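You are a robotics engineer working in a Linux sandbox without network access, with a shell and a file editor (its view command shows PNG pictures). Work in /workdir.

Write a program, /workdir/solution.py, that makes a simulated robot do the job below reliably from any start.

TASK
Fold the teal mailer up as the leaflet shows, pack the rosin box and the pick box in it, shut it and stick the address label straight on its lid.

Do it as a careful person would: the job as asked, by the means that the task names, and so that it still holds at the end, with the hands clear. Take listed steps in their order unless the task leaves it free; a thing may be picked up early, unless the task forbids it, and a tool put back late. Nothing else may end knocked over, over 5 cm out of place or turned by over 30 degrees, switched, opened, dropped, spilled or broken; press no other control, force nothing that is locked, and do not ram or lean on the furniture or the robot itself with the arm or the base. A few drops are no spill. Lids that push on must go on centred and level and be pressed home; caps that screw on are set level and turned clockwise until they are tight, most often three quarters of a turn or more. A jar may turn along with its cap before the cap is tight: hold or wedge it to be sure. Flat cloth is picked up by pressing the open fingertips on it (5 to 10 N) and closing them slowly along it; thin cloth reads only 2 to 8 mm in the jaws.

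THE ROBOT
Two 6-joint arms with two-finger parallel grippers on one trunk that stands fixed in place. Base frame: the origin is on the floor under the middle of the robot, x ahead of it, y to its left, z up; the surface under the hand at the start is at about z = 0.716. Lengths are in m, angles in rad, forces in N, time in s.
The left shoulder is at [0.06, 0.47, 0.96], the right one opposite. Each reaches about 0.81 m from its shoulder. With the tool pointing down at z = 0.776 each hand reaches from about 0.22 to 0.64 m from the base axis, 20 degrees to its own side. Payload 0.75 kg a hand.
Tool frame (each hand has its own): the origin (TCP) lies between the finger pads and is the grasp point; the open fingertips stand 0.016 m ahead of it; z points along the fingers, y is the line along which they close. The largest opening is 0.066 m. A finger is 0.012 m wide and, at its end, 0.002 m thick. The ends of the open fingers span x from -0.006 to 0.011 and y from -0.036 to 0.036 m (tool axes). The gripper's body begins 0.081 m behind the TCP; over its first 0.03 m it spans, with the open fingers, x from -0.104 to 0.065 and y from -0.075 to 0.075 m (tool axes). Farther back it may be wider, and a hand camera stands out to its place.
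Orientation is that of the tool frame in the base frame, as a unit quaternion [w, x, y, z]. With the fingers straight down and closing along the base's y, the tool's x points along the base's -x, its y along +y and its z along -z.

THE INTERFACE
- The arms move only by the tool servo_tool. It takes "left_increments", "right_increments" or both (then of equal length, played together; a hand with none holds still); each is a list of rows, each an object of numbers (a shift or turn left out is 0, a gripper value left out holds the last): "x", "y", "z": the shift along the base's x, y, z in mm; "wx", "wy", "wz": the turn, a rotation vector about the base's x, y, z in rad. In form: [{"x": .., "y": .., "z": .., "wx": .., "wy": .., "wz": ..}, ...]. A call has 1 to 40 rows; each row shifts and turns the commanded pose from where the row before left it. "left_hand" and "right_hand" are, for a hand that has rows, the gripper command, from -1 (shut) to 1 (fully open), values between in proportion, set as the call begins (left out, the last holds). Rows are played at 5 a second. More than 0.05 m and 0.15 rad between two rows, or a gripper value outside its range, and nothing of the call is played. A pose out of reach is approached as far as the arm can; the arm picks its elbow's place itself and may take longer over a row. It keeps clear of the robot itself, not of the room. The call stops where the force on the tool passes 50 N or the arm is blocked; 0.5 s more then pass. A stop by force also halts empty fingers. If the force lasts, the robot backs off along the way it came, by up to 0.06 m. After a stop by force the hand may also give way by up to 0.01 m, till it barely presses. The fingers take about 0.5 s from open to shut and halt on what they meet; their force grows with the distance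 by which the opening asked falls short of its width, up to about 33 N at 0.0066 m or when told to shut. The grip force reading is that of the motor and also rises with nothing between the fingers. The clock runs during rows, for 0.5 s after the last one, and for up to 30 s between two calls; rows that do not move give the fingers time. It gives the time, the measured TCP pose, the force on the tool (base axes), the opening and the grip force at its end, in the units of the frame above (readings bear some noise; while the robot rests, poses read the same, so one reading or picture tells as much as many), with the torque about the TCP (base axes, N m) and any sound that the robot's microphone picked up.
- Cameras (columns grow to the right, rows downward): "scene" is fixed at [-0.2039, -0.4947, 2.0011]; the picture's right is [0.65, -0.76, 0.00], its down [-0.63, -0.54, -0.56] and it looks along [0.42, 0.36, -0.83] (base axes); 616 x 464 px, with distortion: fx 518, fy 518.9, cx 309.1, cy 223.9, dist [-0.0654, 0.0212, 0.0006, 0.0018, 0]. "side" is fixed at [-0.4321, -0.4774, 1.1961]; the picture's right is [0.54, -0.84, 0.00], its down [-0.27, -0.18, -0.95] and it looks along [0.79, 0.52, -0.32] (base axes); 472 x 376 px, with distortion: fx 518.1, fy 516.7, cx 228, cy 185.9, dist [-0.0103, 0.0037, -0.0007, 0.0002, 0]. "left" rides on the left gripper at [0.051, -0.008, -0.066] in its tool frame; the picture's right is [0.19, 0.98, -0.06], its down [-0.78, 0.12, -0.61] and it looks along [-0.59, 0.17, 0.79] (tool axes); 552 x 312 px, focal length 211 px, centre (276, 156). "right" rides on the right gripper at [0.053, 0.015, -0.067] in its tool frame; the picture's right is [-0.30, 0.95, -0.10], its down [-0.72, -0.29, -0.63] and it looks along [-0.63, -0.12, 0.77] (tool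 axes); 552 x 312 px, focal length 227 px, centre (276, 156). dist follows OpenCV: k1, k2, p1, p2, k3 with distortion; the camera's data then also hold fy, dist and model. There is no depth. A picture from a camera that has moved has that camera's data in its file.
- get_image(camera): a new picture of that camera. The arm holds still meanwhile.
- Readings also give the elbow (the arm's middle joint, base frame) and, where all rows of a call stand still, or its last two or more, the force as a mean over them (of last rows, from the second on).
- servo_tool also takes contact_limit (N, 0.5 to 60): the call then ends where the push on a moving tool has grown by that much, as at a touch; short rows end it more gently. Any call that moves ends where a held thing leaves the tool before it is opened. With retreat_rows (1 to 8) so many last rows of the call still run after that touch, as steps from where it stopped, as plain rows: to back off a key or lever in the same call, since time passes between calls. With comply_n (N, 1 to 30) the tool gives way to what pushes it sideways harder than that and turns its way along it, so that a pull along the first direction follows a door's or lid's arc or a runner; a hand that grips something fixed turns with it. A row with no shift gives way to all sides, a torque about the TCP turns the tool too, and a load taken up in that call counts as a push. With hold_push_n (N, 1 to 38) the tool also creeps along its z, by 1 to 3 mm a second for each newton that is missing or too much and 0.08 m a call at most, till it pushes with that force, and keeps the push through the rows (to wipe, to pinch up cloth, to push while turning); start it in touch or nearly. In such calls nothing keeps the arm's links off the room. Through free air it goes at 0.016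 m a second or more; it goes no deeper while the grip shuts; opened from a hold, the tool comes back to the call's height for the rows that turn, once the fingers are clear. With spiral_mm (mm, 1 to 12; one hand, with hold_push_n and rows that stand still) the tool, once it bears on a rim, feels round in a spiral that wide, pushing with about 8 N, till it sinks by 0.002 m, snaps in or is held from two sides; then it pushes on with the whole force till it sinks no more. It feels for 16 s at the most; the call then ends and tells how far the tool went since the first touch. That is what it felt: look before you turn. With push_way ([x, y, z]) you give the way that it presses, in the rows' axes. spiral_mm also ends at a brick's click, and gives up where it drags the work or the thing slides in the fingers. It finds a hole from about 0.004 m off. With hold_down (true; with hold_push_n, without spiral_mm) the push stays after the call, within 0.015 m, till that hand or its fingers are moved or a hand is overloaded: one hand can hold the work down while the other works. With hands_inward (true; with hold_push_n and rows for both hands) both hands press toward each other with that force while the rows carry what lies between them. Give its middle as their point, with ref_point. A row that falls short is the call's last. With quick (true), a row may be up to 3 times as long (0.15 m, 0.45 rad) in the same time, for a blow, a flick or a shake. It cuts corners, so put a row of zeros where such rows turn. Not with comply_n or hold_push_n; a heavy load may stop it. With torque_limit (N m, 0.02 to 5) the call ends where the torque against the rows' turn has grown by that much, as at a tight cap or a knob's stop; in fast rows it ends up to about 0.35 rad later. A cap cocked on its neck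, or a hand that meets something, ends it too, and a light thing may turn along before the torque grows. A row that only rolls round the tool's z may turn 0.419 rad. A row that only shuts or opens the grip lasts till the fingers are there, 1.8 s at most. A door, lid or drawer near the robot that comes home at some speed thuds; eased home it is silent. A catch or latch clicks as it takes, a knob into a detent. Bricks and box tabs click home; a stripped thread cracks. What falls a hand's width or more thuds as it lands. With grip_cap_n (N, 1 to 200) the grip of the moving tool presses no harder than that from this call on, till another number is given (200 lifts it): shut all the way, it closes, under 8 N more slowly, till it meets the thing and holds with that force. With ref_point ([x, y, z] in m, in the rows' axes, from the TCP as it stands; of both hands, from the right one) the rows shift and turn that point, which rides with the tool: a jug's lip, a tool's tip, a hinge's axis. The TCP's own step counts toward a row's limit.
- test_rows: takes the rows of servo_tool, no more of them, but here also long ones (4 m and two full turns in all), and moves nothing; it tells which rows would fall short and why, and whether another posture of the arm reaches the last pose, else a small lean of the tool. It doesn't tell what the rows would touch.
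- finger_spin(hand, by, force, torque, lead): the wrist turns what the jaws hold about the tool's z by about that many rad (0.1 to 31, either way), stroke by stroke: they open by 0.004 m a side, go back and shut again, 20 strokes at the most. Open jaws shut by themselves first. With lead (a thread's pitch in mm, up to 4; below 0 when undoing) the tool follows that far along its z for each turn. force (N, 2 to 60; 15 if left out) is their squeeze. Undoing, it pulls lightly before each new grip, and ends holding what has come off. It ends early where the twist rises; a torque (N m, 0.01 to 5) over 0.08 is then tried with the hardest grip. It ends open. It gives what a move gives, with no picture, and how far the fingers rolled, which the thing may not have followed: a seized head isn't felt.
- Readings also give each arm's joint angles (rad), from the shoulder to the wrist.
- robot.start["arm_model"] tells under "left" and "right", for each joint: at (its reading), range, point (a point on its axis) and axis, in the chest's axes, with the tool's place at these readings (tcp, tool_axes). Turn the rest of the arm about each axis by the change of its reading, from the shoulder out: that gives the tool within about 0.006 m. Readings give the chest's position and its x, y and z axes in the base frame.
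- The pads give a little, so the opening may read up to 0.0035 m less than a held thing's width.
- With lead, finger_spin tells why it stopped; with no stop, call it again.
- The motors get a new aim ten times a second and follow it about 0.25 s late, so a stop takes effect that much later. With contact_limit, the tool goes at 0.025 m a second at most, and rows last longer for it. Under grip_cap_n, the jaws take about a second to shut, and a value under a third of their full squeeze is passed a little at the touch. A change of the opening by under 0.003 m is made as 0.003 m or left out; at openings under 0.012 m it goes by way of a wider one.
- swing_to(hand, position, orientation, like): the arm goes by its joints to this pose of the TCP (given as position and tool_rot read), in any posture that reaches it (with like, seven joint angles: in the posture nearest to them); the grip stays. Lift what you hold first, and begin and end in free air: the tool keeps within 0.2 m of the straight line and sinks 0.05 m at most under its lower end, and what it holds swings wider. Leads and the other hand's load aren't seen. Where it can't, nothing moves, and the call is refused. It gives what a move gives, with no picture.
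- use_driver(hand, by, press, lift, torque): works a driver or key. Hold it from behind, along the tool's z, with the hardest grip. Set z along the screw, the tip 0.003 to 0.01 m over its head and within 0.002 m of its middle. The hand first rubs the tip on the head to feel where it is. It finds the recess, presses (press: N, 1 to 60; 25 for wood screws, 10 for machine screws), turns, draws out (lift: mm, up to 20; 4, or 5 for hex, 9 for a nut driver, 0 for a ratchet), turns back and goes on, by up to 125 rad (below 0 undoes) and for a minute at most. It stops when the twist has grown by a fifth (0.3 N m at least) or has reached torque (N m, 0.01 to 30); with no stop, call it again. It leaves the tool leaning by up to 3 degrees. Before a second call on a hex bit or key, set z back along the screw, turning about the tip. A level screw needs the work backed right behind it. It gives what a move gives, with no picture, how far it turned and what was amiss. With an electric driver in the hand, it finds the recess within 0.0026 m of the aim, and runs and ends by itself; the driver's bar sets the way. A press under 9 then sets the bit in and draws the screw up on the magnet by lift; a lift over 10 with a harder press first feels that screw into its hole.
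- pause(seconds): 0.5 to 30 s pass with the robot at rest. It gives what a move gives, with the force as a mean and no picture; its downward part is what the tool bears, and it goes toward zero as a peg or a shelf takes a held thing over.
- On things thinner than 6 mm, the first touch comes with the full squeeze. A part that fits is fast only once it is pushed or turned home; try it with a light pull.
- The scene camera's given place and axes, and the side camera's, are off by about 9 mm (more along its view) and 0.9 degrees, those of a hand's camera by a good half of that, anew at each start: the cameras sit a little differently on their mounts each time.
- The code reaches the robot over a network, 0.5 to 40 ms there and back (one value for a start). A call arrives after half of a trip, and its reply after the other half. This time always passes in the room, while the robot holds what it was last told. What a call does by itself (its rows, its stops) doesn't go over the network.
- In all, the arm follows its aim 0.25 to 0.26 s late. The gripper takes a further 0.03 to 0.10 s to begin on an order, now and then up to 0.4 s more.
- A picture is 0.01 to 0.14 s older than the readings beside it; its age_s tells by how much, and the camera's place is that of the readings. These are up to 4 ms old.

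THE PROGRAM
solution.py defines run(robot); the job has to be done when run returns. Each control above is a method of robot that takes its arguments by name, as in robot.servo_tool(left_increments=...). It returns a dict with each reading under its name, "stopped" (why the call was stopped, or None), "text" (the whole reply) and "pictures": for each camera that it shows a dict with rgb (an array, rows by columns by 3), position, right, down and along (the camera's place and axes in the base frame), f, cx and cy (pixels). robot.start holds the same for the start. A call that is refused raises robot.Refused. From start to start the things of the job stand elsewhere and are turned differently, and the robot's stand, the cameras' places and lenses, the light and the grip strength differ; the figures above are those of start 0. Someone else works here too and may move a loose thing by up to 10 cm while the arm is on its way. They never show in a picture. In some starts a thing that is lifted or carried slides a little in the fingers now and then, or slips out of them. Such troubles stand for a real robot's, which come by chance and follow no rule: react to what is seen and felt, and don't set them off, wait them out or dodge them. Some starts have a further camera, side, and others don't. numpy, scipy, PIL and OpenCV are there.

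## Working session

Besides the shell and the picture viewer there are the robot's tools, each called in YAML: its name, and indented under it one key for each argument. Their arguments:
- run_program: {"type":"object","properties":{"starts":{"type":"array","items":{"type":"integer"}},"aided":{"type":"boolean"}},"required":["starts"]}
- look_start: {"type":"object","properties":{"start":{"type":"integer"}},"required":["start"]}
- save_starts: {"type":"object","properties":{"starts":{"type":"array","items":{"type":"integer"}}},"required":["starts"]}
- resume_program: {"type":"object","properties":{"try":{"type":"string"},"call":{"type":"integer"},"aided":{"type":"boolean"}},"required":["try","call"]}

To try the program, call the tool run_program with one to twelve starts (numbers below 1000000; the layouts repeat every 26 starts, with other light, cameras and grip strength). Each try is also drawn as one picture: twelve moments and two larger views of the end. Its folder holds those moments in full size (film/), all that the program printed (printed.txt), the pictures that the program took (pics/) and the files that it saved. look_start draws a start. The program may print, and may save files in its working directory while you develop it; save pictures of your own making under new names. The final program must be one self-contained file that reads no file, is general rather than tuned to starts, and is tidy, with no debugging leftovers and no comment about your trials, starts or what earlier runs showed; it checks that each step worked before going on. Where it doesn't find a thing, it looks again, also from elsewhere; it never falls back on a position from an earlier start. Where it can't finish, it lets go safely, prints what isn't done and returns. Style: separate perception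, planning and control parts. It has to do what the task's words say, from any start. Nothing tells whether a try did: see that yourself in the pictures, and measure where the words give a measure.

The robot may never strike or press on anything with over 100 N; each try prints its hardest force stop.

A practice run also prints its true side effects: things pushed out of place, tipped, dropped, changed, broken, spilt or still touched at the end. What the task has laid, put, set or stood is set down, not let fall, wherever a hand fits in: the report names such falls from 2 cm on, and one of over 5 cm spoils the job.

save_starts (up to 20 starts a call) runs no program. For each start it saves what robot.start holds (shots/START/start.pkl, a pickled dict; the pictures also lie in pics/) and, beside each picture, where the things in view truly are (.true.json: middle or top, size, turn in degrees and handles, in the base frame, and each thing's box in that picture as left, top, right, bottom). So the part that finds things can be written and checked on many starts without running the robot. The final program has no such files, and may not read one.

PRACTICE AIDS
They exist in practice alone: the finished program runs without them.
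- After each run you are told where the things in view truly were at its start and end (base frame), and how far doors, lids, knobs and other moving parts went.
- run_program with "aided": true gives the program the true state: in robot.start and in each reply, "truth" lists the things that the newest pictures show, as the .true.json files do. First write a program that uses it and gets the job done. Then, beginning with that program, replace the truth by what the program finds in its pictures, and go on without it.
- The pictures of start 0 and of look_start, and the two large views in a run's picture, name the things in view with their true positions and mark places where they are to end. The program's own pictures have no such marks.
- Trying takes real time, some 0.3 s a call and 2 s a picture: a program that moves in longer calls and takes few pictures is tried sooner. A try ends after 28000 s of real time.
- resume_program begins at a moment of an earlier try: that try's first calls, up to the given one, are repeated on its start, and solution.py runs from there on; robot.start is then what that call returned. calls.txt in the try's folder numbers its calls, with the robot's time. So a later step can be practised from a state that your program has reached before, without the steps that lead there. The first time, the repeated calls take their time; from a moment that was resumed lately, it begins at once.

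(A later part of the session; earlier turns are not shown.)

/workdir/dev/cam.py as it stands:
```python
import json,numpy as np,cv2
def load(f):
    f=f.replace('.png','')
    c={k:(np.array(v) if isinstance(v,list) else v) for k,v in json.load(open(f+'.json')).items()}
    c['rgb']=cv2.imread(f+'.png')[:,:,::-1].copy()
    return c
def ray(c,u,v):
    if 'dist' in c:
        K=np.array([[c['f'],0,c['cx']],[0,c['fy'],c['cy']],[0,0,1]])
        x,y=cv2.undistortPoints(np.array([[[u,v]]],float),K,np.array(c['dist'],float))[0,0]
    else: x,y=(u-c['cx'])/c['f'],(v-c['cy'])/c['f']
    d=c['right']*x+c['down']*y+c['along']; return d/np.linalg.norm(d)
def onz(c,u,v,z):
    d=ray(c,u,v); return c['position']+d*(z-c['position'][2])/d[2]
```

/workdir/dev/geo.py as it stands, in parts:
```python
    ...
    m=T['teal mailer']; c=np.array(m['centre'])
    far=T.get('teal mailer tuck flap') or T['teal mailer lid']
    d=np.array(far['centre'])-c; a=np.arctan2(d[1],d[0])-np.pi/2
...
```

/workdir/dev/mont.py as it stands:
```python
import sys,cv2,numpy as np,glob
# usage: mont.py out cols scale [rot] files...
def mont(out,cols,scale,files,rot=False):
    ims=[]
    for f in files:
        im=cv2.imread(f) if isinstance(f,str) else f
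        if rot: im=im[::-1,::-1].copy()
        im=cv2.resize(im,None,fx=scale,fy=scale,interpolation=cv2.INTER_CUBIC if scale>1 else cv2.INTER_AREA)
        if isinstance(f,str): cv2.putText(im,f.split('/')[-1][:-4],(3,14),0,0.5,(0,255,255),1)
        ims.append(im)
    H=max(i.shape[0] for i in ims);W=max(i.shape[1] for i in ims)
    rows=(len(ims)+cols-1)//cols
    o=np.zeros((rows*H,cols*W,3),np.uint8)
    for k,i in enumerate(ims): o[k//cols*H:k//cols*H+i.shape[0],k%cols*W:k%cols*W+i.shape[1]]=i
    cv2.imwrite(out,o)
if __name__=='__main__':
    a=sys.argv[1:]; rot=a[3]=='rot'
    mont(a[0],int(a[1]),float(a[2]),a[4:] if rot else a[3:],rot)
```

```bash
cd /workdir; sed -i "s/far=T.get('teal mailer tuck flap') or T\['teal mailer lid'\]/far=T.get('teal mailer tuck flap') or T.get('teal mailer lid')\n    if far is None: continue/" dev/geo.py; python3 dev/geo.py
```

```text
2 [0.12, 0.118, 0.075] [  0.6 -40.   38. ] 0.0
12 [0.12, 0.118, 0.075] [ -0.2 -40.5  37. ] 0.0
13 [0.12, 0.118, 0.075] [ -0.2 -40.8  38. ] 0.0
16 [0.12, 0.118, 0.075] [  0.4 -40.   38. ] 0.0
19 [0.12, 0.118, 0.075] [  0.1 -40.2  37. ] 0.0
base {'th': [3.0, 1.6, 75.13]} 15 [0.  0.5 0.3]
teal mailer {'centre': [0.0, 0.0, 0.0]} 15 [0. 0. 0.]
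teal mailer back wall {'centre': [0.07, 85.72, 0.0], 'pivot': [-0.04, 53.99, 0.0]} 13 [0.3 0.3 0. ]
teal mailer front wall {'centre': [-0.16, -85.26, 0.0], 'pivot': [-0.15, -53.94, 0.0]} 5 [0.1 0.3 0. ]
teal mailer inside {'top': [-0.01, 4.1, 1.4]} 15 [0.4 0.2 0.5]
teal mailer left back ear {'centre': [-113.73, 84.19, 0.0], 'pivot': [-89.9, 86.24, 0.0], 'handles': [-131.87, 80.39, 0.0]} 8 [0.4 0.3 0. ]
teal mailer left front ear {'centre': [-113.92, -83.84, 0.0], 'pivot': [-90.13, -86.13, 0.0], 'handles': [-132.05, -80.05, 0.0]} 6 [0.5 0.4 0. ]
teal mailer left inner wall {'centre': [-194.22, 0.18, 0.0], 'pivot': [-163.19, 0.05, 0.0], 'handles': [-217.47, 0.18, 0.0]} 8 [0.3 0.7 0. ]
teal mailer left lid wing {'centre': [-105.15, 169.75, 0.0], 'pivot': [-82.1, 167.84, 0.0], 'handles': [-128.07, 180.32, 0.0]} 9 [0.3 0.3 0. ]
teal mailer left outer wall {'centre': [-124.93, -0.01, 0.0], 'pivot': [-93.27, 0.07, 0.0]} 8 [0.5 0.4 0. ]
teal mailer left wall top {'centre': [-159.79, -0.13, 0.0], 'pivot': [-156.15, 0.22, 0.0]} 6 [0.5 0.5 0. ]
teal mailer lid {'centre': [0.1, 169.44, 0.0], 'pivot': [0.01, 116.95, 0.0]} 14 [0.2 0.3 0. ]
teal mailer right back ear {'centre': [113.85, 84.12, 0.0], 'pivot': [89.85, 86.28, 0.0], 'handles': [131.8, 80.22, 0.0]} 14 [0.4 0.4 0. ]
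teal mailer right front ear {'centre': [113.56, -84.06, 0.0], 'pivot': [89.85, -86.27, 0.0], 'handles': [131.94, -80.03, 0.0]} 8 [0.4 0.4 0. ]
teal mailer right inner wall {'centre': [194.21, -0.09, 0.0], 'pivot': [163.18, 0.15, 0.0], 'handles': [217.54, 0.07, 0.0]} 11 [0.4 0.4 0. ]
teal mailer right lid wing {'centre': [104.97, 169.52, 0.0], 'pivot': [81.87, 167.91, 0.0], 'handles': [128.08, 180.03, 0.0]} 12 [0.4 0.4 0. ]
teal mailer right outer wall {'centre': [125.08, -0.02, 0.0], 'pivot': [93.37, -0.01, 0.0]} 15 [0.3 0.4 0. ]
teal mailer right wall top {'centre': [159.9, 0.01, 0.0], 'pivot': [156.12, -0.16, 0.0]} 14 [0.4 0.5 0. ]
teal mailer tuck flap {'centre': [0.0, 249.53, 0.0], 'pivot': [0.25, 221.7, 0.0], 'handles': [-0.04, 269.9, 0.0]} 6 [0.  0.3 0. ]
```

```bash
cd /workdir; cat > dev/xlib.py <<'E'
import numpy as np, json, pickle
from scipy.spatial.transform import Rotation as Rot
def q2R(q): return Rot.from_quat([q[1],q[2],q[3],q[0]]).as_matrix()
DOWN=np.diag([-1.,1,-1])
def Rz(a): return Rot.from_euler('z',a,degrees=True).as_matrix()
def Ry(a): return Rot.from_euler('y',a,degrees=True).as_matrix()
def Rx(a): return Rot.from_euler('x',a,degrees=True).as_matrix()
def rv(R): return Rot.from_matrix(R).as_rotvec()
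class X:
    def __init__(s,robot):
        s.robot=robot; s.r=robot.start; s.log=[]; s.T={}; s.f=open('log.txt','w'); s.n=0
        s.cmd={h:(np.array(s.r[h+'_position']),q2R(s.r[h+'_tool_rot'])) for h in('left','right')}
        s.truth(s.r); s.log.append(dict(kind='start',r={k:v for k,v in s.r.items() if k!='pictures'}))
    def p(s,*a): print(*a,file=s.f,flush=True)
    def truth(s,r):
        t=r.get('truth',[]); t=t.get('things',[]) if isinstance(t,dict) else t
        for x in t: s.T[x['name']]=x
        return t
    def rows(s,h,pts,v=0.03,wv=0.12):
        out=[]
        for p,R in pts:
            p0,R0=s.cmd[h]; d=np.array(p)-p0; w=rv(R@R0.T)
            n=int(max(np.linalg.norm(d)/v,np.linalg.norm(w)/wv))+1
            out+=[dict(zip(['x','y','z','wx','wy','wz'],map(float,list(d*1000/n)+list(w/n))))]*n
            s.cmd[h]=(np.array(p,float),R)
        return out
    def path(s,h,pts,v=0.03,wv=0.12,**kw):
        rows=s.rows(h,pts,v,wv)
        for i in range(0,len(rows),40):
            r=s.robot.servo_tool(**{h+'_increments':rows[i:i+40]},**kw); s.r=r; s.n+=1
            if r['stopped']: break
        p,R=s.cmd[h]
        s.p(s.n,h,(p*1000).round(1),'err',((r[h+'_position']-p)*1000).round(1),np.degrees(rv(q2R(r[h+'_tool_rot'])@R.T)).round(1),r['stopped'] or '','F',r[h+'_contact_force'],'w',r[h+'_width'],r['t'],[v for k,v in r.items() if 'sound' in k or 'heard' in k] or '')
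        s.log.append(dict(kind='move',h=h,cmd=dict(s.cmd),r=r)); s.truth(r)
        return r
    def go(s,h,p,R,**kw): return s.path(h,[(p,R)],**kw)
    def pic(s,c):
        r=s.robot.get_image(camera=c); t=s.truth(r); s.n+=1
        s.log.append(dict(kind='pic',cam=c,pic=r['pictures'][c],truth=t,r=s.r,n=s.n))
        s.p(s.n,'pic',c,{x['name'][12:]:x['now'] for x in t if abs(x.get('now',0))>0.5},[(x['centre'],x['yaw'],x['tilt']) for x in t if x['name']=='teal mailer'])
        return r
    def save(s): pickle.dump(s.log,open('log.pkl','wb'))
def run(robot):
    x=X(robot)
    try: main(x)
    finally: x.save()
E
cat > dev/e1.py <<'E'
def main(x):
    x.go('left',[0.3,0.3,1.0],DOWN)
    for h,sg in(('right',-1),('left',1)):
        for k,(p,R) in enumerate([([0.42,-0.07,0.98],Ry(15)),([0.36,-0.07,0.92],Ry(20)),([0.45,-0.07,0.86],Ry(20)),([0.30,-0.07,0.84],Ry(20)),
            ([0.34,-0.07+sg*0.1,0.83],Rz(-sg*80)@Ry(10)),([0.34,-0.07-sg*0.1,0.83],Rz(-sg*80)@Ry(10)),([0.50,-0.09,0.83],Rz(-sg*80)@Ry(10)),
            ([0.34,-0.07+sg*0.05,0.78],Rz(-sg*80)@Ry(-20)),([0.34,-0.07,0.80],Rx(-sg*35)),([0.34,-0.07+sg*0.1,0.77],Rx(-sg*35)),([0.36,-0.07,0.85],Rz(sg*80)),
            ([0.36,-0.07,0.80],Rz(0)),([0.36,-0.07,0.85],Rz(-sg*100)),([0.36,-0.07,0.85],Rz(-sg*170)),([0.36,-0.07,0.78],Rz(-sg*170)@Rx(sg*30)),([0.36,-0.07,0.85],Rz(-sg*90))]):
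            x.go(h,p,R@DOWN,**{h+'_hand':-1 if k in(11,15) else 1}); x.pic(h)
        x.go(h,[0.3,sg*0.3,1.0],DOWN)
    x.pic('scene'); x.pic('side')
    x.go('right',[0.4,-0.06,0.85],DOWN,right_hand=-1)
    x.go('left',[0.4,0.07,0.87],Rz(-90)@Ry(-50)@DOWN,left_hand=1); x.pic('left')
    x.go('right',[0.4,-0.06,0.85],Rz(45)@DOWN); x.pic('left')
    x.go('right',[0.4,-0.06,0.85],Rz(-90)@DOWN); x.pic('left')
    x.go('right',[0.4,-0.06,0.85],Rz(-90)@DOWN,right_hand=1); x.pic('left')
    x.p(x.r['text']); x.p(x.r['truth'])
E
cat dev/xlib.py dev/e1.py > solution.py
```

```text
(no output)
```

run_program:
  starts: [4]
  aided: true

```text
start 4: the program ran to its end; ended at 93 s after 78 calls; force stops 0; side effects: none; picture: runs/005_start4/film.png
truly, at the start (base frame, m): teal mailer middle [0.334, -0.063, 0.722], turned -101.0 degrees; rosin box middle [0.232, 0.219, 0.732], turned -75.0 degrees; teal mailer inside top [0.338, -0.063, 0.724], turned -101.0 degrees; pick box middle [0.33, 0.224, 0.731], turned 91.0 degrees; address label middle [0.354, -0.413, 0.796], turned -59.0 degrees; teal mailer left inner wall middle [0.371, 0.128, 0.722], turned to 0.0 degrees (shut 90.0, open 0.0); teal mailer left wall top middle [0.365, 0.094, 0.722], turned to 0.0 degrees (shut 90.0, open 0.0); teal mailer left outer wall middle [0.358, 0.06, 0.722], turned to -0.0 degrees (shut 90.0, open 0.0); teal mailer left front ear middle [0.273, 0.065, 0.722], turned to -0.0 degrees (shut 90.0, open 0.0); teal mailer right outer wall middle [0.311, -0.185, 0.722], turned to -0.0 degrees (shut 90.0, open 0.0); teal mailer right wall top middle [0.304, -0.22, 0.722], turned to 0.0 degrees (shut 90.0, open 0.0); teal mailer right back ear middle [0.396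, -0.19, 0.722], turned to 0.0 degrees (shut 90.0, open 0.0); teal mailer right front ear middle [0.23, -0.158, 0.722], turned to -0.0 degrees (shut 90.0, open 0.0); teal mailer back wall middle [0.419, -0.079, 0.722], turned to -0.0 degrees (shut 90.0, open 0.0); teal mailer right inner wall middle [0.298, -0.253, 0.722], turned to 0.0 degrees (shut 90.0, open 0.0); teal mailer left back ear middle [0.438, 0.033, 0.722], turned to 0.0 degrees (shut 90.0, open 0.0)
truly, at the end (base frame, m): teal mailer middle [0.334, -0.063, 0.722], turned -101.0 degrees; rosin box middle [0.232, 0.219, 0.732], turned -75.0 degrees; teal mailer inside top [0.338, -0.063, 0.724], turned -101.0 degrees; pick box middle [0.33, 0.224, 0.731], turned 91.0 degrees; address label middle [0.354, -0.413, 0.796], turned -59.0 degrees; teal mailer back wall middle [0.419, -0.079, 0.722], turned to -0.0 degrees (shut 90.0, open 0.0); teal mailer lid middle [0.501, -0.094, 0.722], turned to -0.0 degrees (shut 90.0, open 0.0); teal mailer left back ear middle [0.438, 0.033, 0.722], turned to 0.0 degrees (shut 90.0, open 0.0); teal mailer right back ear middle [0.396, -0.19, 0.722], turned to 0.0 degrees (shut 90.0, open 0.0); teal mailer left outer wall middle [0.358, 0.06, 0.722], turned to -0.0 degrees (shut 90.0, open 0.0); teal mailer right outer wall middle [0.311, -0.185, 0.722], turned to -0.0 degrees (shut 90.0, open 0.0); teal mailer front wall middle [0.251, -0.047, 0.722], turned to 0.0 degrees (shut 90.0, open 0.0); teal mailer left lid wing middle [0.521, 0.009, 0.722], turned to 0.0 degrees (shut 90.0, open 0.0); teal mailer right lid wing middle [0.481, -0.198, 0.722], turned to 0.0 degrees (shut 90.0, open 0.0); teal mailer left wall top middle [0.365, 0.094, 0.722], turned to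 0.0 degrees (shut 90.0, open 0.0); teal mailer right wall top middle [0.304, -0.22, 0.722], turned to 0.0 degrees (shut 90.0, open 0.0)
truly, parts that move: teal mailer left inner wall turns from 90 (shut) to 0 (open) degrees: 0 at the start, 0 to 0 on the way, 0 at the end; teal mailer left wall top turns from 90 (shut) to 0 (open) degrees: 0 at the start, 0 to 0 on the way, 0 at the end; teal mailer left outer wall turns from 90 (shut) to 0 (open) degrees: -0 at the start, -0 to -0 on the way, -0 at the end; teal mailer left front ear turns from 90 (shut) to 0 (open) degrees: -0 at the start, -0 to -0 on the way, -0 at the end; teal mailer right outer wall turns from 90 (shut) to 0 (open) degrees: -0 at the start, -0 to -0 on the way, -0 at the end; teal mailer right wall top turns from 90 (shut) to 0 (open) degrees: 0 at the start, 0 to 0 on the way, 0 at the end; teal mailer right back ear turns from 90 (shut) to 0 (open) degrees: 0 at the start, 0 to 0 on the way, 0 at the end; teal mailer right front ear turns from 90 (shut) to 0 (open) degrees: -0 at the start, -0 to -0 on the way, -0 at the end
```

```bash
cd /workdir; D=$(ls -d runs/* | tail -1); ls $D; grep -v " pic " $D/log.txt | cut -c1-200 | grep -v "^left_\|^right_\|^chest"; P=$D/pics; python3 dev/mont.py v/a.png 2 1.5 rot $(ls $P/*left.png | tail -4)
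```

```text
calls.txt
film
film.png
log.pkl
log.txt
pics
printed.txt
solution.py
1 left [ 300.  300. 1000.] err [ 1.7 -2.   2.6] [0.3 0.6 0. ]  F [3.8, -3.3, 2.8] w 0.066 1.8 
2 right [420. -70. 980.] err [-4.4 -4.   0.9] [-0.  -0.7 -0.3]  F [-4.8, -3.5, -1.5] w 0.066 3.3 
4 right [360. -70. 920.] err [ -6.2  -7.1 -12.6] [-1.2  0.1 -0.5]  F [7.0, 6.0, 0.3] w 0.066 4.8 
6 right [450. -70. 860.] err [-9.6 -7.   2.5] [-0.  -0.7 -0.2]  F [-7.5, -7.2, -0.5] w 0.066 6.1 
8 right [300. -70. 840.] err [ -8.1 -11.9  -9.8] [-1.3  0.1 -0.2]  F [3.8, 5.5, -1.1] w 0.066 7.9 
10 right [ 340. -170.  830.] err [-10.1  -6.6  -5.8] [-0.1  2.4 -0.7]  F [2.8, 4.1, -1.3] w 0.066 10.8 
12 right [340.  30. 830.] err [-5.2 -9.7  2.1] [ 0.6  1.1 -0.2]  F [-5.5, -9.4, 1.2] w 0.066 12.9 
14 right [500. -90. 830.] err [-5.7 -2.2 17.7] [ 2.   0.2 -0.3]  F [-6.8, -7.3, 2.4] w 0.066 14.8 
16 right [ 340. -120.  780.] err [-9.2 -8.2 -4.5] [-0.6  2.6  0.6]  F [2.5, 2.1, -2.3] w 0.066 16.8 
18 right [340. -70. 800.] err [-5.4 -5.7  5.5] [ 0.6 -0.6 -0.7]  F [1.8, 1.2, 0.6] w 0.066 20.0 
20 right [ 340. -170.  770.] err [-9.7 -6.3 -2.6] [-0.2  0.4 -0.8]  F [3.6, 1.8, -3.6] w 0.066 21.3 
22 right [360. -70. 850.] err [-7.3 -6.4  7.7] [-1.8 -0.6 -0.1]  F [-3.3, -5.4, -0.1] w 0.066 24.6 
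24 right [360. -70. 800.] err [-7.8 -3.2  9.8] [ 0.6 -1.1  0. ]  F [0.2, -1.0, 1.7] w 0.0 27.7 
26 right [360. -70. 850.] err [-13.2 -10.1 -16. ] [-1.4  2.8 -0.4]  F [-0.2, 0.0, -3.4] w 0.0658 31.3 
28 right [360. -70. 850.] err [-8.9 -7.7 -1.8] [-2.1  2.7 -0.5]  F [-2.2, -3.4, -0.9] w 0.0658 34.2 
30 right [360. -70. 780.] err [-11.3  -6.8  -3.1] [-2.   2.7  1.2]  F [1.5, 3.1, -1.2] w 0.0658 36.0 
32 right [360. -70. 850.] err [-8.6 -6.1  5.7] [0.6 1.4 0.2]  F [-2.8, -5.2, -0.3] w 0.0 39.1 
34 right [ 300. -300. 1000.] err [-7.1  0.9  4.2] [ 0.2 -0.2  0.3]  F [3.1, 2.9, 0.5] w 0.0 42.5 
35 left [420. -70. 980.] err [-33.2 109.2   7.6] [-0.1 -4.8  0.2]  F [-2.2, 3.3, -0.9] w 0.066 45.1 
37 left [360. -70. 920.] err [-34.7 112.   -8.8] [ 1.6 -3.8  0.1]  F [6.5, -8.4, 1.0] w 0.066 46.4 
39 left [450. -70. 860.] err [-39.1 112.4   7.6] [ 0.1 -4.6  0.3]  F [-8.6, 7.8, -1.1] w 0.066 47.7 
41 left [300. -70. 840.] err [-35.3 114.9  -6.8] [ 1.6 -4.   0.1]  F [3.0, -5.9, -2.7] w 0.066 49.5 
43 left [340.  30. 830.] err [-40.  110.4  -1.6] [-3.1  1.4  0.3]  F [2.3, -4.3, -1.6] w 0.066 52.4 
45 left [ 340. -170.  830.] err [-34.3 114.5   3.7] [-4.2  0.1  0.1]  F [-1.8, 5.5, 0.3] w 0.066 54.4 
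47 left [500. -90. 830.] err [-108.7   81.2    3.9] [-4.7  0.4  0.1]  F [-1.6, 1.7, 2.2] w 0.066 55.8 
49 left [340. -20. 780.] err [-97.3  82.7   0. ] [-1.4  1.3 -0.3]  F [2.5, -4.3, -2.1] w 0.066 58.0 
51 left [340. -70. 800.] err [-99.2 131.1 -19.2] [ 12.3 -38.  -67. ]  F [2.1, -3.2, -3.2] w 0.066 58.7 
53 left [340.  30. 770.] err [-99.2  31.1  10.8] [ 12.3 -38.  -67. ]  F [1.6, -4.0, -2.4] w 0.066 59.5 
55 left [360. -70. 850.] err [-99.6  26.7  22.5] [ -2.1  12.7 -77.4]  F [-4.5, 10.3, -0.8] w 0.066 62.6 
57 left [360. -70. 800.] err [-98.   32.3   2.1] [ 12.8   8.1 -76.5]  F [4.7, -12.0, -1.4] w 0.0 65.7 
59 left [360. -70. 850.] err [-99.3  28.7   3.6] [  4.9  -9.3 -77.5]  F [2.9, -8.6, -1.0] w 0.066 69.3 
61 left [360. -70. 850.] err [-101.6   29.1    4.5] [ -7.7  -5.1 -70.9]  F [-1.2, 2.3, -2.8] w 0.066 72.1 
63 left [360. -70. 780.] err [-101.1   26.5   68.3] [ 19.5 -20.6 -66.8]  F [3.1, -7.8, -2.2] w 0.066 72.8 
65 left [360. -70. 850.] err [-99.   24.1  84.7] [ -9.8  14.1 -70. ]  F [-6.2, 9.7, -2.5] w 0.0 76.0 
67 left [ 300.  300. 1000.] err [-97.1  22.1  90.7] [-13.4  -9.9 -70.3]  F [2.0, -1.9, 3.2] w 0.0 79.3 
70 right [400. -60. 850.] err [-8.5 -8.3  6.2] [ 0.3 -0.7 -0.2]  F [-4.4, -5.4, 0.6] w 0.0 82.1 
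71 left [400.  70. 870.] err [-102.5   27.3   86.7] [ -9.8 -44.  -54.8]  F [-3.4, 3.3, 0.3] w 0.0658 85.6 
73 right [400. -60. 850.] err [-9.1 -4.7  5.1] [ 0.9  0.1 -0.4]  F [-1.8, -1.7, 0.0] w 0.0 87.7 
75 right [400. -60. 850.] err [-7.7 -6.   5.2] [-1.9 -0.5  0.3]  F [-4.2, -6.2, -0.3] w 0.0 92.2 
77 right [400. -60. 850.] err [-7.8 -6.4  5.9] [-2.1 -0.3 -0. ]  F [-3.1, -4.5, 0.9] w 0.0658 93.4 
t: 93.4
right joints allow a turn about the tool's z of: [0.524, -5.411]
[{'name': 'teal mailer', 'centre': [0.334, -0.063, 0.722], 'size': [0.186, 0.108, 0.003], 'yaw': -101.0, 'tilt': 0, 'foot_top_z': [0.721, 0.724]}, {'name': 'rosin box', 'centre': [0.232, 0.219, 0.732]
```

View /workdir/v/a.png

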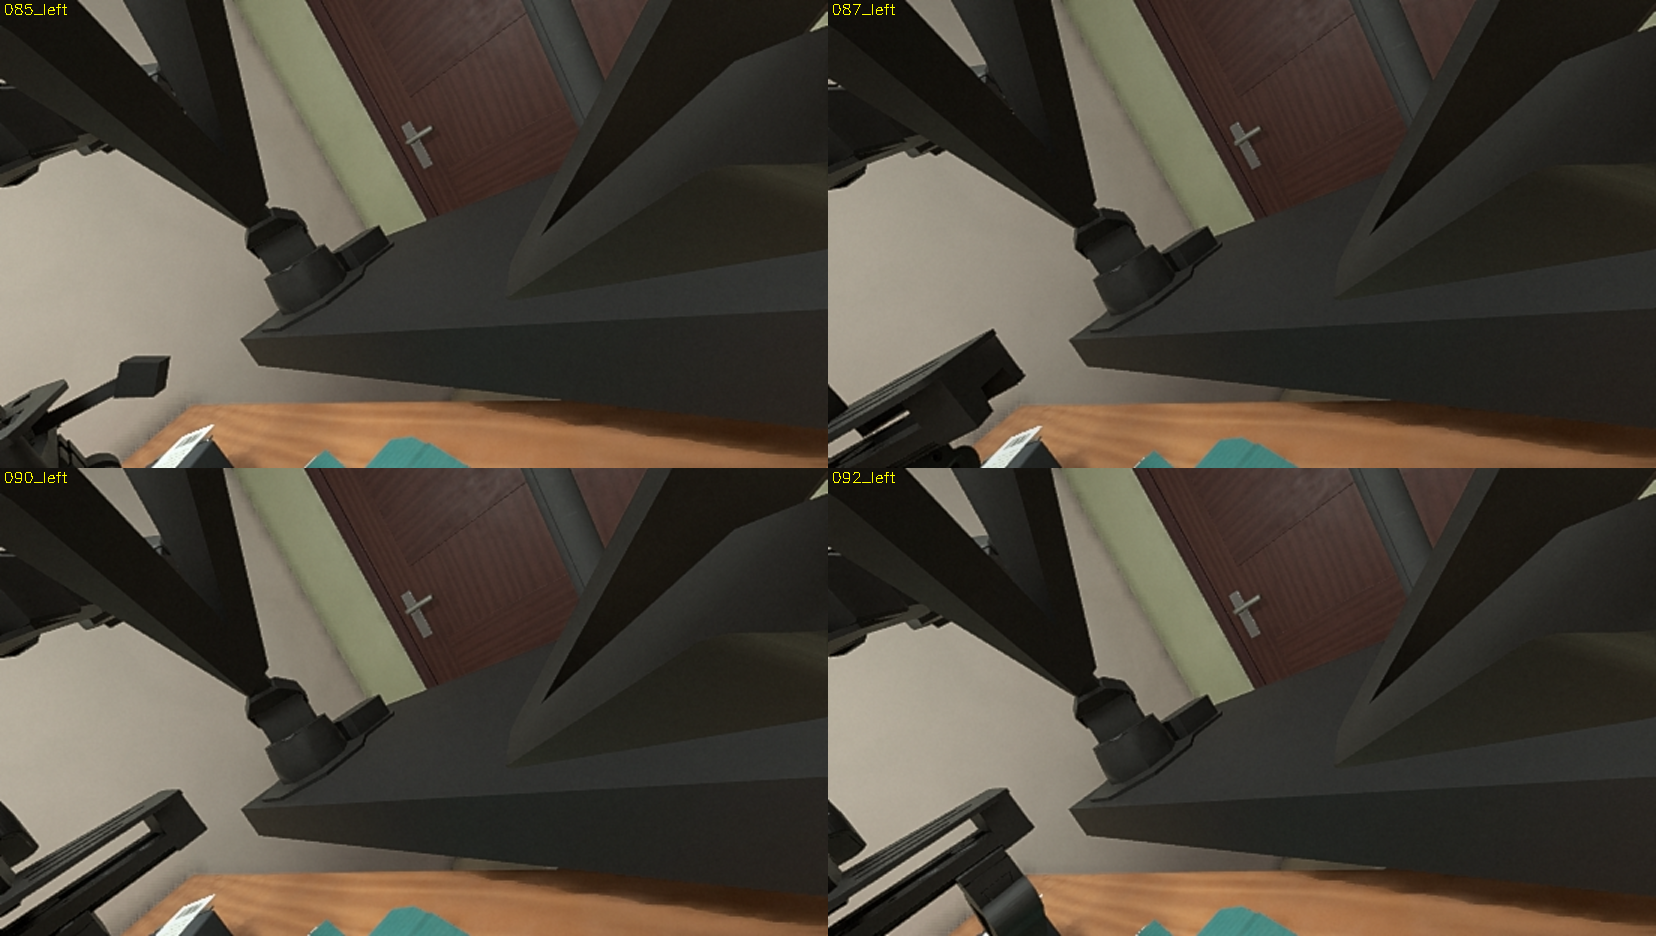

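```bash
cd /workdir; python3 - <<'E'
import pickle
L=pickle.load(open('runs/005_start4/log.pkl','rb'))
base=set(L[0]['r'])
for n,e in enumerate(L):
    if e['kind']=='move':
        r=e['r']; ex=[l for l in r['text'].split('\n') if l.split(':')[0] not in base and 'allow' not in l]
        if ex or n in (35,47,51,63): print(n,ex,r[e['h']+'_joint angles'])
E
tail -32 runs/005_start4/calls.txt | head -12
```

```text
2 ['right hand out of reach, approached as far as the arm can: row 5 (row 5: the arm is stretched; short by 0.007 m and 0.017 rad)'] [0.773, 0.972, 0.0, 0.278, 0.199, 2.063, 0.857]
35 ['left hand out of reach, approached as far as the arm can: row 10 (row 10: the arm is stretched; short by 0.024 m and 0.017 rad)'] [0.871, 0.965, 0.0, 0.258, 0.154, 2.028, 0.934]
45 ['left hand out of reach, approached as far as the arm can: row 7 (row 7: joint 2 at its end (1 is at the shoulder); short by 0.004 m and 0.0 rad)'] [1.138, 1.215, 0.0, 0.278, -0.01, 1.754, -0.26]
47 ['left hand out of reach, approached as far as the arm can: row 4 (row 4: joint 2 at its end (1 is at the shoulder); short by 0.015 m and 0.0 rad)'] [0.972, 1.241, 0.0, 0.223, -0.019, 1.775, -0.428]
49 ["left hand out of reach, approached as far as the arm can: row 7 (row 7: the arm would meet the robot's body; short by 0.011 m and 0.035 rad)"] [1.089, 0.475, 0.0, 1.988, 0.394, 0.358, -0.656]
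51 ["left hand out of reach, approached as far as the arm can: row 1 (row 1: the arm would meet the robot's body; short by 0.002 m and 0.052 rad)"] [1.089, 0.473, 0.0, 1.991, 0.435, 0.353, -0.634]
53 ["left hand out of reach, approached as far as the arm can: row 1 (row 1: the arm would meet the robot's body; short by 0.026 m and 0.0 rad)"] [1.089, 0.473, 0.0, 1.991, 0.435, 0.353, -0.634]
61 ['left hand out of reach, approached as far as the arm can: row 11 (row 11: joint 6 at its end (1 is at the shoulder); short by 0.001 m and 0.105 rad)'] [1.178, 0.695, 0.0, 1.216, 0.07, 1.094, -3.058]
63 ['left hand out of reach, approached as far as the arm can: row 1 (row 1: joint 6 at its end (1 is at the shoulder); short by 0.007 m and 0.052 rad)'] [1.178, 0.682, 0.0, 1.269, 0.077, 1.007, -3.06]
77 ['left_mean force: [-4.17, 3.35, -0.42]', 'right_mean force: [-3.5, -4.84, 0.45]'] [0.894, 0.717, 0.0, 1.164, -0.03, 1.285, 2.471]
47 55.8 s servo_tool
48 55.8 s get_image
49 58.0 s servo_tool
50 58.0 s get_image
51 58.7 s servo_tool
52 58.8 s get_image
53 59.5 s servo_tool
54 59.5 s get_image
55 62.6 s servo_tool
56 62.6 s get_image
57 65.7 s servo_tool
58 65.7 s get_image
```

```bash
cd /workdir; cat > dev/rect.py <<'E'
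import sys,pickle; sys.path.insert(0,'dev')
from cam import *
L=pickle.load(open('runs/005_start4/log.pkl','rb'))
c0=np.array([.334,-.063,.724]); a=np.radians(-100.8)
ex=np.array([np.cos(a),np.sin(a),0]); ey=np.array([-np.sin(a),np.cos(a),0])
ims=[]
for e in L:
    if e['kind']=='pic' and e['n'] in (3,5,7,11,15,33):
        c=e['pic']; X,Y=np.meshgrid(np.arange(-260,260),np.arange(310,-150,-1))
        P=c0+X[...,None]*ex/1e3+Y[...,None]*ey/1e3-c['position']
        z=np.maximum(P@c['along'],1e-3)
        im=cv2.remap(c['rgb'][:,:,::-1].copy(),(c['cx']+c['f']*(P@c['right'])/z).astype('f'),(c['cy']+c['f']*(P@c['down'])/z).astype('f'),1)
        for x0,y0,x1,y1 in[(-93,-54,93,54),(-93,-54,-156,54),(93,-54,156,54),(-90,-117,90,117),(-82,117,82,222)]: cv2.rectangle(im,(260+x0,310-y0),(260+x1,310-y1),(0,0,255),1)
        ims.append(im)
cv2.imwrite('v/a.png',np.vstack([np.hstack(ims[:3]),np.hstack(ims[3:])]))
E
python3 dev/rect.py
```

```text
(no output)
```

View /workdir/v/a.png

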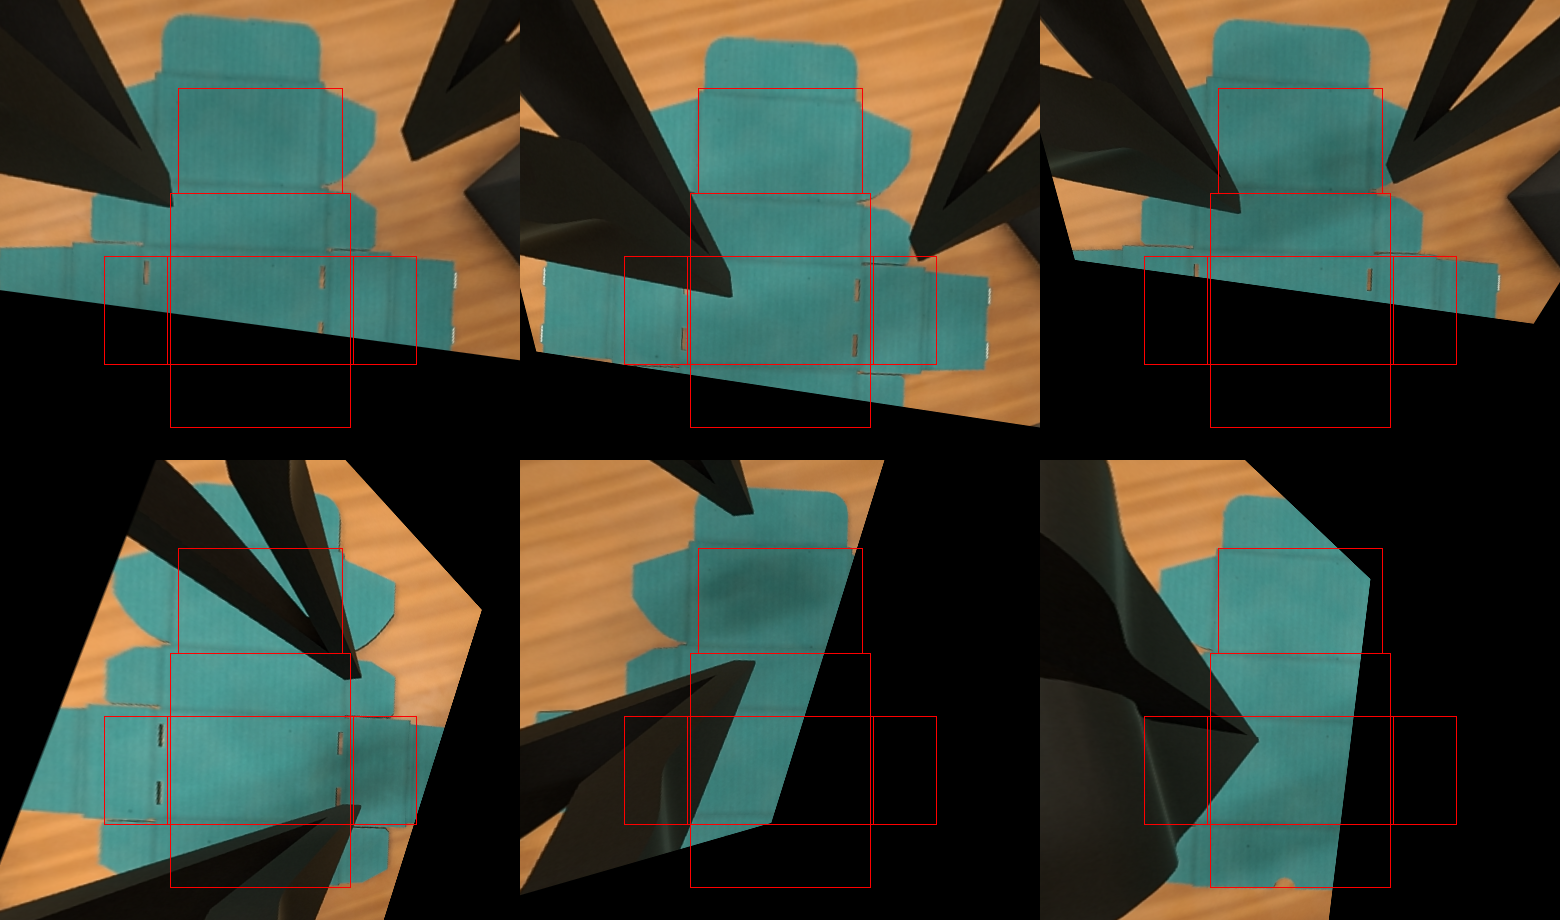

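```bash
cd /workdir; cat > dev/fit0.py <<'E'
import sys,pickle; sys.path.insert(0,'dev')
from cam import *
from scipy.spatial.transform import Rotation as Rot
from scipy.optimize import least_squares
from scipy.ndimage import map_coordinates, gaussian_filter1d
HALF=[(10,-116.5),(90,-116.5),(112,-113),(138,-100),(138,-57),(138,-54),(163,-54),(163,-50),(222,-50),(222,50),(163,50),(163,54),(138,54),(138,57),(138,100),(112,113),(95,118),(115,135),(134,170),(134,203),(84,220),(79,222),(79,260),(73,272),(62,277)]
POLY=np.array(HALF+[(-x,y) for x,y in HALF[::-1]],float)/1e3
def samples(poly,step=0.004):
    P=[];N=[]
    for a,b in zip(poly,np.roll(poly,-1,0)):
        l=np.linalg.norm(b-a)
        if l<0.012: continue
        t=(b-a)/l
        for s in np.arange(0.003,l-0.003,step): P.append(a+s*t);N.append([t[1],-t[0]])
    P=np.array(P);N=np.array(N); k=~((abs(P[:,0])<0.013)&(P[:,1]<0))
    return np.c_[P,np.zeros(len(P))][k],np.c_[N,np.zeros(len(N))][k]
def proj(c,R,p,P):
    q=(P-p)@R; z=np.maximum(q[:,2],1e-3); return np.c_[c['cx']+c['f']*q[:,0]/z,c['cy']+c['f']*q[:,1]/z]
def fit(c,R,p,P,N,ranges=(30,24,16,10,6,4,3,3)):
    im=cv2.GaussianBlur(c['rgb'].astype('f'),(0,0),0.7); d=im[...,1]-im[...,0]; t=d/(im[...,1]+im[...,0]+20); H,W=d.shape
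    for rg in ranges:
        u=proj(c,R,p,P); T=np.cross(N,[0,0,1.]); tt=proj(c,R,p,P+T*1e-3)-u; tt/=np.linalg.norm(tt,axis=1)[:,None]+1e-9
        n=np.c_[tt[:,1],-tt[:,0]]; n*=np.sign(((proj(c,R,p,P+N*1e-3)-u)*n).sum(1))[:,None]
        s=np.arange(-rg-3,rg+3.01,0.5); U=u[:,None]+s[None,:,None]*n[:,None]
        v=map_coordinates(d,[U[...,1],U[...,0]],order=1,cval=0); w=map_coordinates(t,[U[...,1],U[...,0]],order=1,cval=0)
        g=-gaussian_filter1d(v,1.5,axis=1,order=1); ok=(np.roll(w,6,1)>0.15)&(np.roll(w,-6,1)<-0.08); ok[:,:6]=0; ok[:,-6:]=0
        k=(g*ok*np.exp(-0.5*(s/rg)**2)).argmax(1).clip(1,len(s)-2); i=np.arange(len(P)); good=ok[i,k]
        a,b,cc=g[i,k-1],g[i,k],g[i,k+1]; off=s[k]+0.5*np.clip(0.5*(a-cc)/(a-2*b+cc-1e-9),-1,1)
        m=(u+off[:,None]*n)[good]; nn=n[good]; PP=P[good]
        if good.sum()<20: return None
        def res(x): return np.r_[((proj(c,Rot.from_rotvec(x[3:]).as_matrix()@R,p+x[:3],PP)-m)*nn).sum(1),x[:3]*30*rg,x[3:]*2*rg]
        o=least_squares(res,np.zeros(6),loss='cauchy',f_scale=max(rg/4,0.7)); R=Rot.from_rotvec(o.x[3:]).as_matrix()@R; p=p+o.x[:3]
    return R,p,PP,m,nn,o.fun[:-6],good
if __name__=='__main__':
    L=pickle.load(open('runs/005_start4/log.pkl','rb'))
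    c0=np.array([.3343,-.063,.7237]); Rm=Rot.from_euler('z',-100.8,degrees=True).as_matrix()
    P,N=samples(POLY); S=3
    X,Y=np.meshgrid(np.arange(-10*S,240*S)/S,np.arange(290*S,-130*S,-1)/S); acc=np.zeros(X.shape+(3,)); ws=np.zeros(X.shape)
    for e in L:
        if e['kind']=='pic' and e['cam'] in('left','right') and e['n']<68:
            c=e['pic']; R0=Rm.T@np.c_[c['right'],c['down'],c['along']]; p0=Rm.T@(c['position']-c0)
            o=fit(c,R0,p0,P,N)
            if o is None: continue
            R,p=o[:2]; err=np.median(abs(o[5]))
            print(e['n'],e['cam'],len(o[2]),round(err,2),(Rm@(p-p0)*1e3).round(1),np.degrees(Rm@Rot.from_matrix(R@R0.T).as_rotvec()).round(1))
            if err>0.8 or len(o[2])<100: continue
            for sg in(1,-1):
                Q=np.stack([sg*X/1e3,Y/1e3,0*X],-1); u=proj(c,R,p,Q.reshape(-1,3)).reshape(X.shape+(2,)).astype('f')
                im=cv2.remap(c['rgb'],u[...,0],u[...,1],cv2.INTER_CUBIC)
                mk=cv2.erode(cv2.morphologyEx((c['rgb'].max(2)>85).astype('u1'),cv2.MORPH_CLOSE,np.ones((7,7))),np.ones((5,5)))
                w=cv2.remap(mk,u[...,0],u[...,1],0)/np.linalg.norm(Q-p,axis=2)**6*p[2]**2
                acc+=im*w[...,None]; ws+=w
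    im=(acc/(ws[...,None]+1e-9)).astype('u1')[:,:,::-1].copy()
    for x in range(0,240,10):
        for y in range(-130,290,10): cv2.circle(im,((x+10)*S,(290-y)*S),2 if x%50==0 and y%50==0 else 0,(0,0,255),-1)
    cv2.imwrite('v/a.png',im)
E
python3 dev/fit0.py
```

```text
3 right 194 0.64 [-5.5 -1.3 -9. ] [-3.7  1.   1.7]
5 right 209 0.61 [2.1 0.8 1.1] [-2.1 -0.1  2.6]
7 right 143 0.62 [-4.7  0.6 -4.6] [-3.4  0.8  2.3]
9 right 125 0.65 [-5.8 -3.9  0.8] [-1.5 -1.4  3.9]
11 right 182 0.49 [ 4.  -0.4  5.5] [-2.4  0.6  2.3]
13 right 115 0.5 [ 2.2 -3.7  5. ] [-3.9 -0.   2.3]
15 right 89 0.29 [-6.7 -1.4  6.1] [-2.7  0.5  1.1]
17 right 126 0.21 [ 2.1 -3.7  1.8] [-1.3  0.5  3.5]
19 right 111 0.42 [-0.6 -4.6 -0.3] [-0.3 -0.3  4.1]
21 right 138 0.31 [0.3 2.  2.3] [ 0.4 -0.2  3.7]
23 right 133 0.29 [ 7.2 -1.6  1. ] [-2.1  0.8  1.8]
25 right 84 0.54 [ 2.4 -0.2 -0.3] [-3.  -0.3  2.2]
27 right 131 0.33 [10.6 -8.1 10.3] [-2.6  0.7  3.5]
29 right 122 0.16 [ 4.5 -3.7  1.1] [-1.8  0.6  2.2]
31 right 111 0.14 [ 1.5  0.4 -1.7] [-0.8  0.9  3.4]
33 right 72 0.19 [40.1 -0.6 13.8] [-2.6  5.1  3.9]
36 left 183 0.81 [-22.3  -5.2  -9. ] [ 0.2 -3.   0.6]
38 left 163 0.41 [-15.1  -1.1  -8.4] [-0.5 -2.1 -0.1]
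40 left 130 0.84 [-11.9  -3.1  -2.4] [-0.7 -1.7  0.4]
42 left 120 0.29 [-0.5 -2.2 -0.7] [-1.1  0.9  0.9]
44 left 89 0.37 [-5.8 -5.1 -3.3] [1.1 0.5 1.2]
46 left 133 0.42 [-3.7  1.8 -5. ] [-0.2  0.9  0.9]
48 left 163 0.69 [-3.5  0.7 -4.5] [-0.2  1.1  0.5]
50 left 203 0.26 [-2.6 -4.  -6.7] [-0.5  1.   1. ]
52 left 195 0.24 [-2.2 -4.6 -7.5] [-0.6  0.9  1. ]
54 left 195 0.23 [-2.2 -4.5 -7.5] [-0.6  0.9  1. ]
56 left 143 0.25 [-0.4 -2.4 -4.6] [-0.1  0.6  0.4]
58 left 64 0.13 [-3.5  3.2 -6.7] [-0.7  0.5  0.8]
60 left 110 0.18 [ 3.1  5.8 -8.4] [0.1 1.3 1. ]
62 left 56 0.11 [-2.1  1.1 -6.2] [ 0.3 -0.9  0.7]
64 left 57 0.11 [-2.4 -0.  -6. ] [ 0.6 -1.   0.6]
66 left 87 0.34 [ 5.7 -3.3  7. ] [ 2.5  1.3 -1. ]
```

View /workdir/v/a.png

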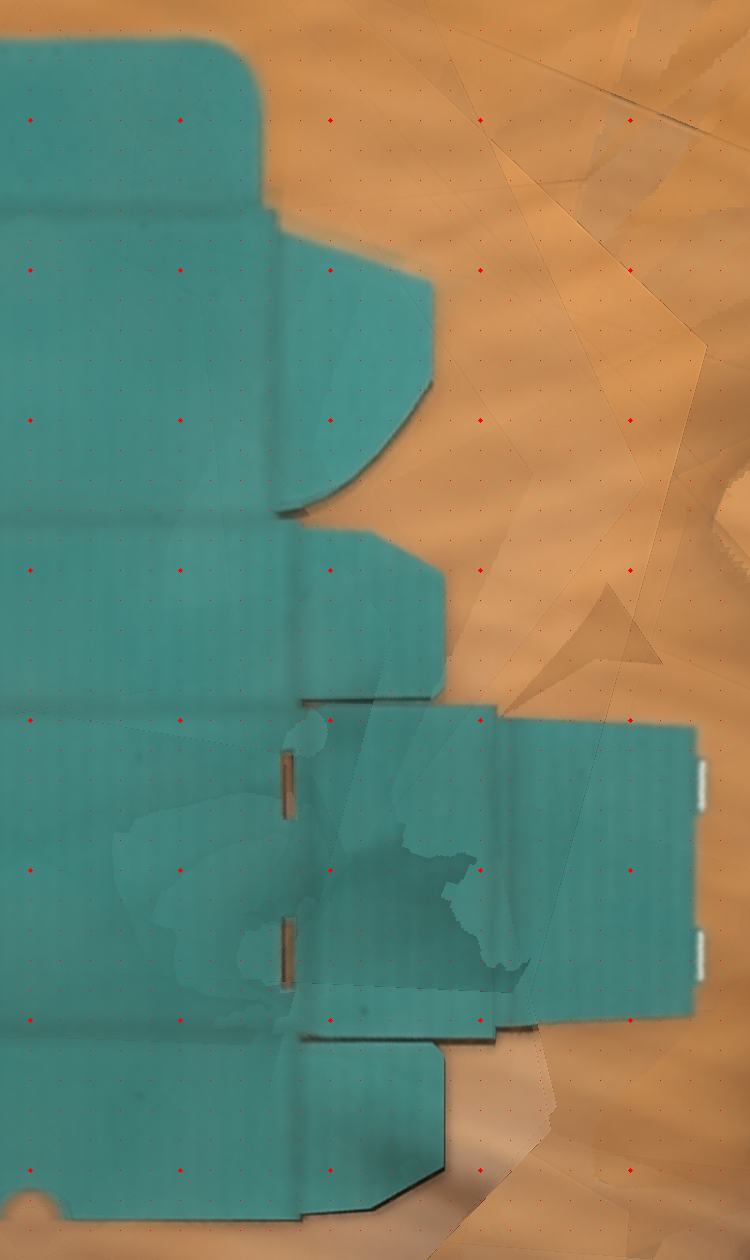

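```bash
cd /workdir; cat > dev/kin.py <<'E'
import numpy as np
from scipy.spatial.transform import Rotation as Rot
def hat(a): return np.array([[0,-a[2],a[1]],[a[2],0,-a[0]],[-a[1],a[0],0]])
class Kin:
    def __init__(s,start,h):
        m=start['arm_model'][h]; s.idx=[i for i,a in enumerate(m['axis']) if any(a)]
        C=np.array(start['chest axes']).T; c=np.array(start['chest position'])
        s.q0=np.array(m['at'])[s.idx]; s.rng=np.array(m['range'])[s.idx]
        s.pt=np.array(m['point'])[s.idx]@C.T+c; s.ax=np.array(m['axis'])[s.idx]@C.T; s.ax/=np.linalg.norm(s.ax,axis=1)[:,None]
        s.p0=C@m['tcp']+c; s.R0=Rot.from_matrix(C@np.array(m['tool_axes']).T).as_matrix(); s.K=[hat(a) for a in s.ax]; s.h=h
    def frames(s,q):
        R=np.eye(3); t=np.zeros(3); P=[];A=[]
        for i in range(6):
            P.append(R@s.pt[i]+t); A.append(R@s.ax[i]); a=q[i]-s.q0[i]; K=s.K[i]
            E=np.eye(3)+np.sin(a)*K+(1-np.cos(a))*K@K; t=t+R@(s.pt[i]-E@s.pt[i]); R=R@E
        return R@s.p0+t,R@s.R0,np.array(P),np.array(A)
    def fk(s,q): return s.frames(q)[:2]
    def jac(s,q):
        p,R,P,A=s.frames(q); return np.vstack([np.cross(A,p-P).T,A.T])
    def ik(s,p,R,q):
        q=np.array(q,float)
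        for it in range(60):
            p1,R1,P,A=s.frames(q); e=np.r_[p-p1,Rot.from_matrix(R@R1.T).as_rotvec()]
            if abs(e).max()<1e-6: return q
            J=np.vstack([np.cross(A,p1-P).T,A.T]); d=np.linalg.solve(J.T@J+1e-6*np.eye(6),J.T@e)
            q+=d*min(1,0.3/abs(d).max()); q[2]=max(q[2],0.22)
        return None
    def q(s,r):
        q=np.array(r[s.h+'_joint angles'])[s.idx]; J=s.jac(q)[:3]
        return q+J.T@np.linalg.solve(J@J.T+0.01*np.eye(3),r[s.h+'_position']-s.fk(q)[0])
E
cat > dev/e2.py <<'E'
def main(x):
    rng=np.random.default_rng(1)
    K={h:Kin(x.robot.start,h) for h in('left','right')}
    x.go('left',[0.3,0.35,1.0],DOWN)
    m=np.array(x.T['teal mailer']['centre'])
    for h,sg in(('right',-1),('left',1)):
        k=K[h]; q=k.q(x.r); n=0
        while n<36:
            if n%3==0:
                p=m+[rng.uniform(-0.02,0.16),rng.uniform(-0.15,0.15),rng.uniform(0.05,0.14)]
                R=Rx(-sg*rng.uniform(-10,35))@Ry(rng.uniform(-25,15))@Rz(-sg*rng.uniform(-20,130))@DOWN
            else:
                p=x.cmd[h][0]+rng.uniform(-0.025,0.025,3); R=Rot.from_rotvec(rng.uniform(-.1,.1,3)).as_matrix()@x.cmd[h][1]
            q1=k.ik(p,R,q)
            if p[2]<m[2]+0.045 or q1 is None or q1[1]>1.15 or q1[2]<0.45 or q1[4]<0.5 or q1[4]>2.1 or abs(q1[5])>2.6: continue
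            cp=p+R@[0.051,0,-0.066]; d=R@[-0.6,0,0.8]; g=cp+d*(m[2]-cp[2])/d[2]
            if np.linalg.norm(g-m-[0.04,0,0])>(0.08 if n%3==0 else 0.12) or d[2]>-0.75: continue
            q=q1; x.go(h,p,R,**{h+'_hand':1}); x.pic(h); n+=1
        for g in(0.3,-0.4,-1,1): x.go(h,*x.cmd[h],**{h+'_hand':g}); x.pic(h)
        x.go(h,[0.3,sg*0.35,1.0],DOWN)
    x.go('right',[0.4,-0.08,0.82],DOWN,right_hand=-1)
    x.go('left',[0.4,0.0,0.88],Rz(-90)@Ry(-45)@DOWN,left_hand=1); x.pic('left')
    for a in (180,135,90,45,0,-45):
        x.path('right',[([0.4,-0.08,0.82],Rz(b)@DOWN) for b in ([90,a] if a==180 else [a])],right_hand=-1); x.pic('left')
        if a in(90,45,135):
            x.go('right',*x.cmd['right'],right_hand=1); x.pic('left')
    x.pic('scene'); x.pic('side')
E
sed -i "s/\[v for k,v in r.items() if 'sound' in k or 'heard' in k\] or ''/[l for l in r['text'].split('\\\\n') if not l.startswith(('left_','right_','t:','chest')) and 'allow' not in l] or ''/" dev/xlib.py
cat dev/kin.py dev/xlib.py dev/e2.py > solution.py
```

```text
(no output)
```

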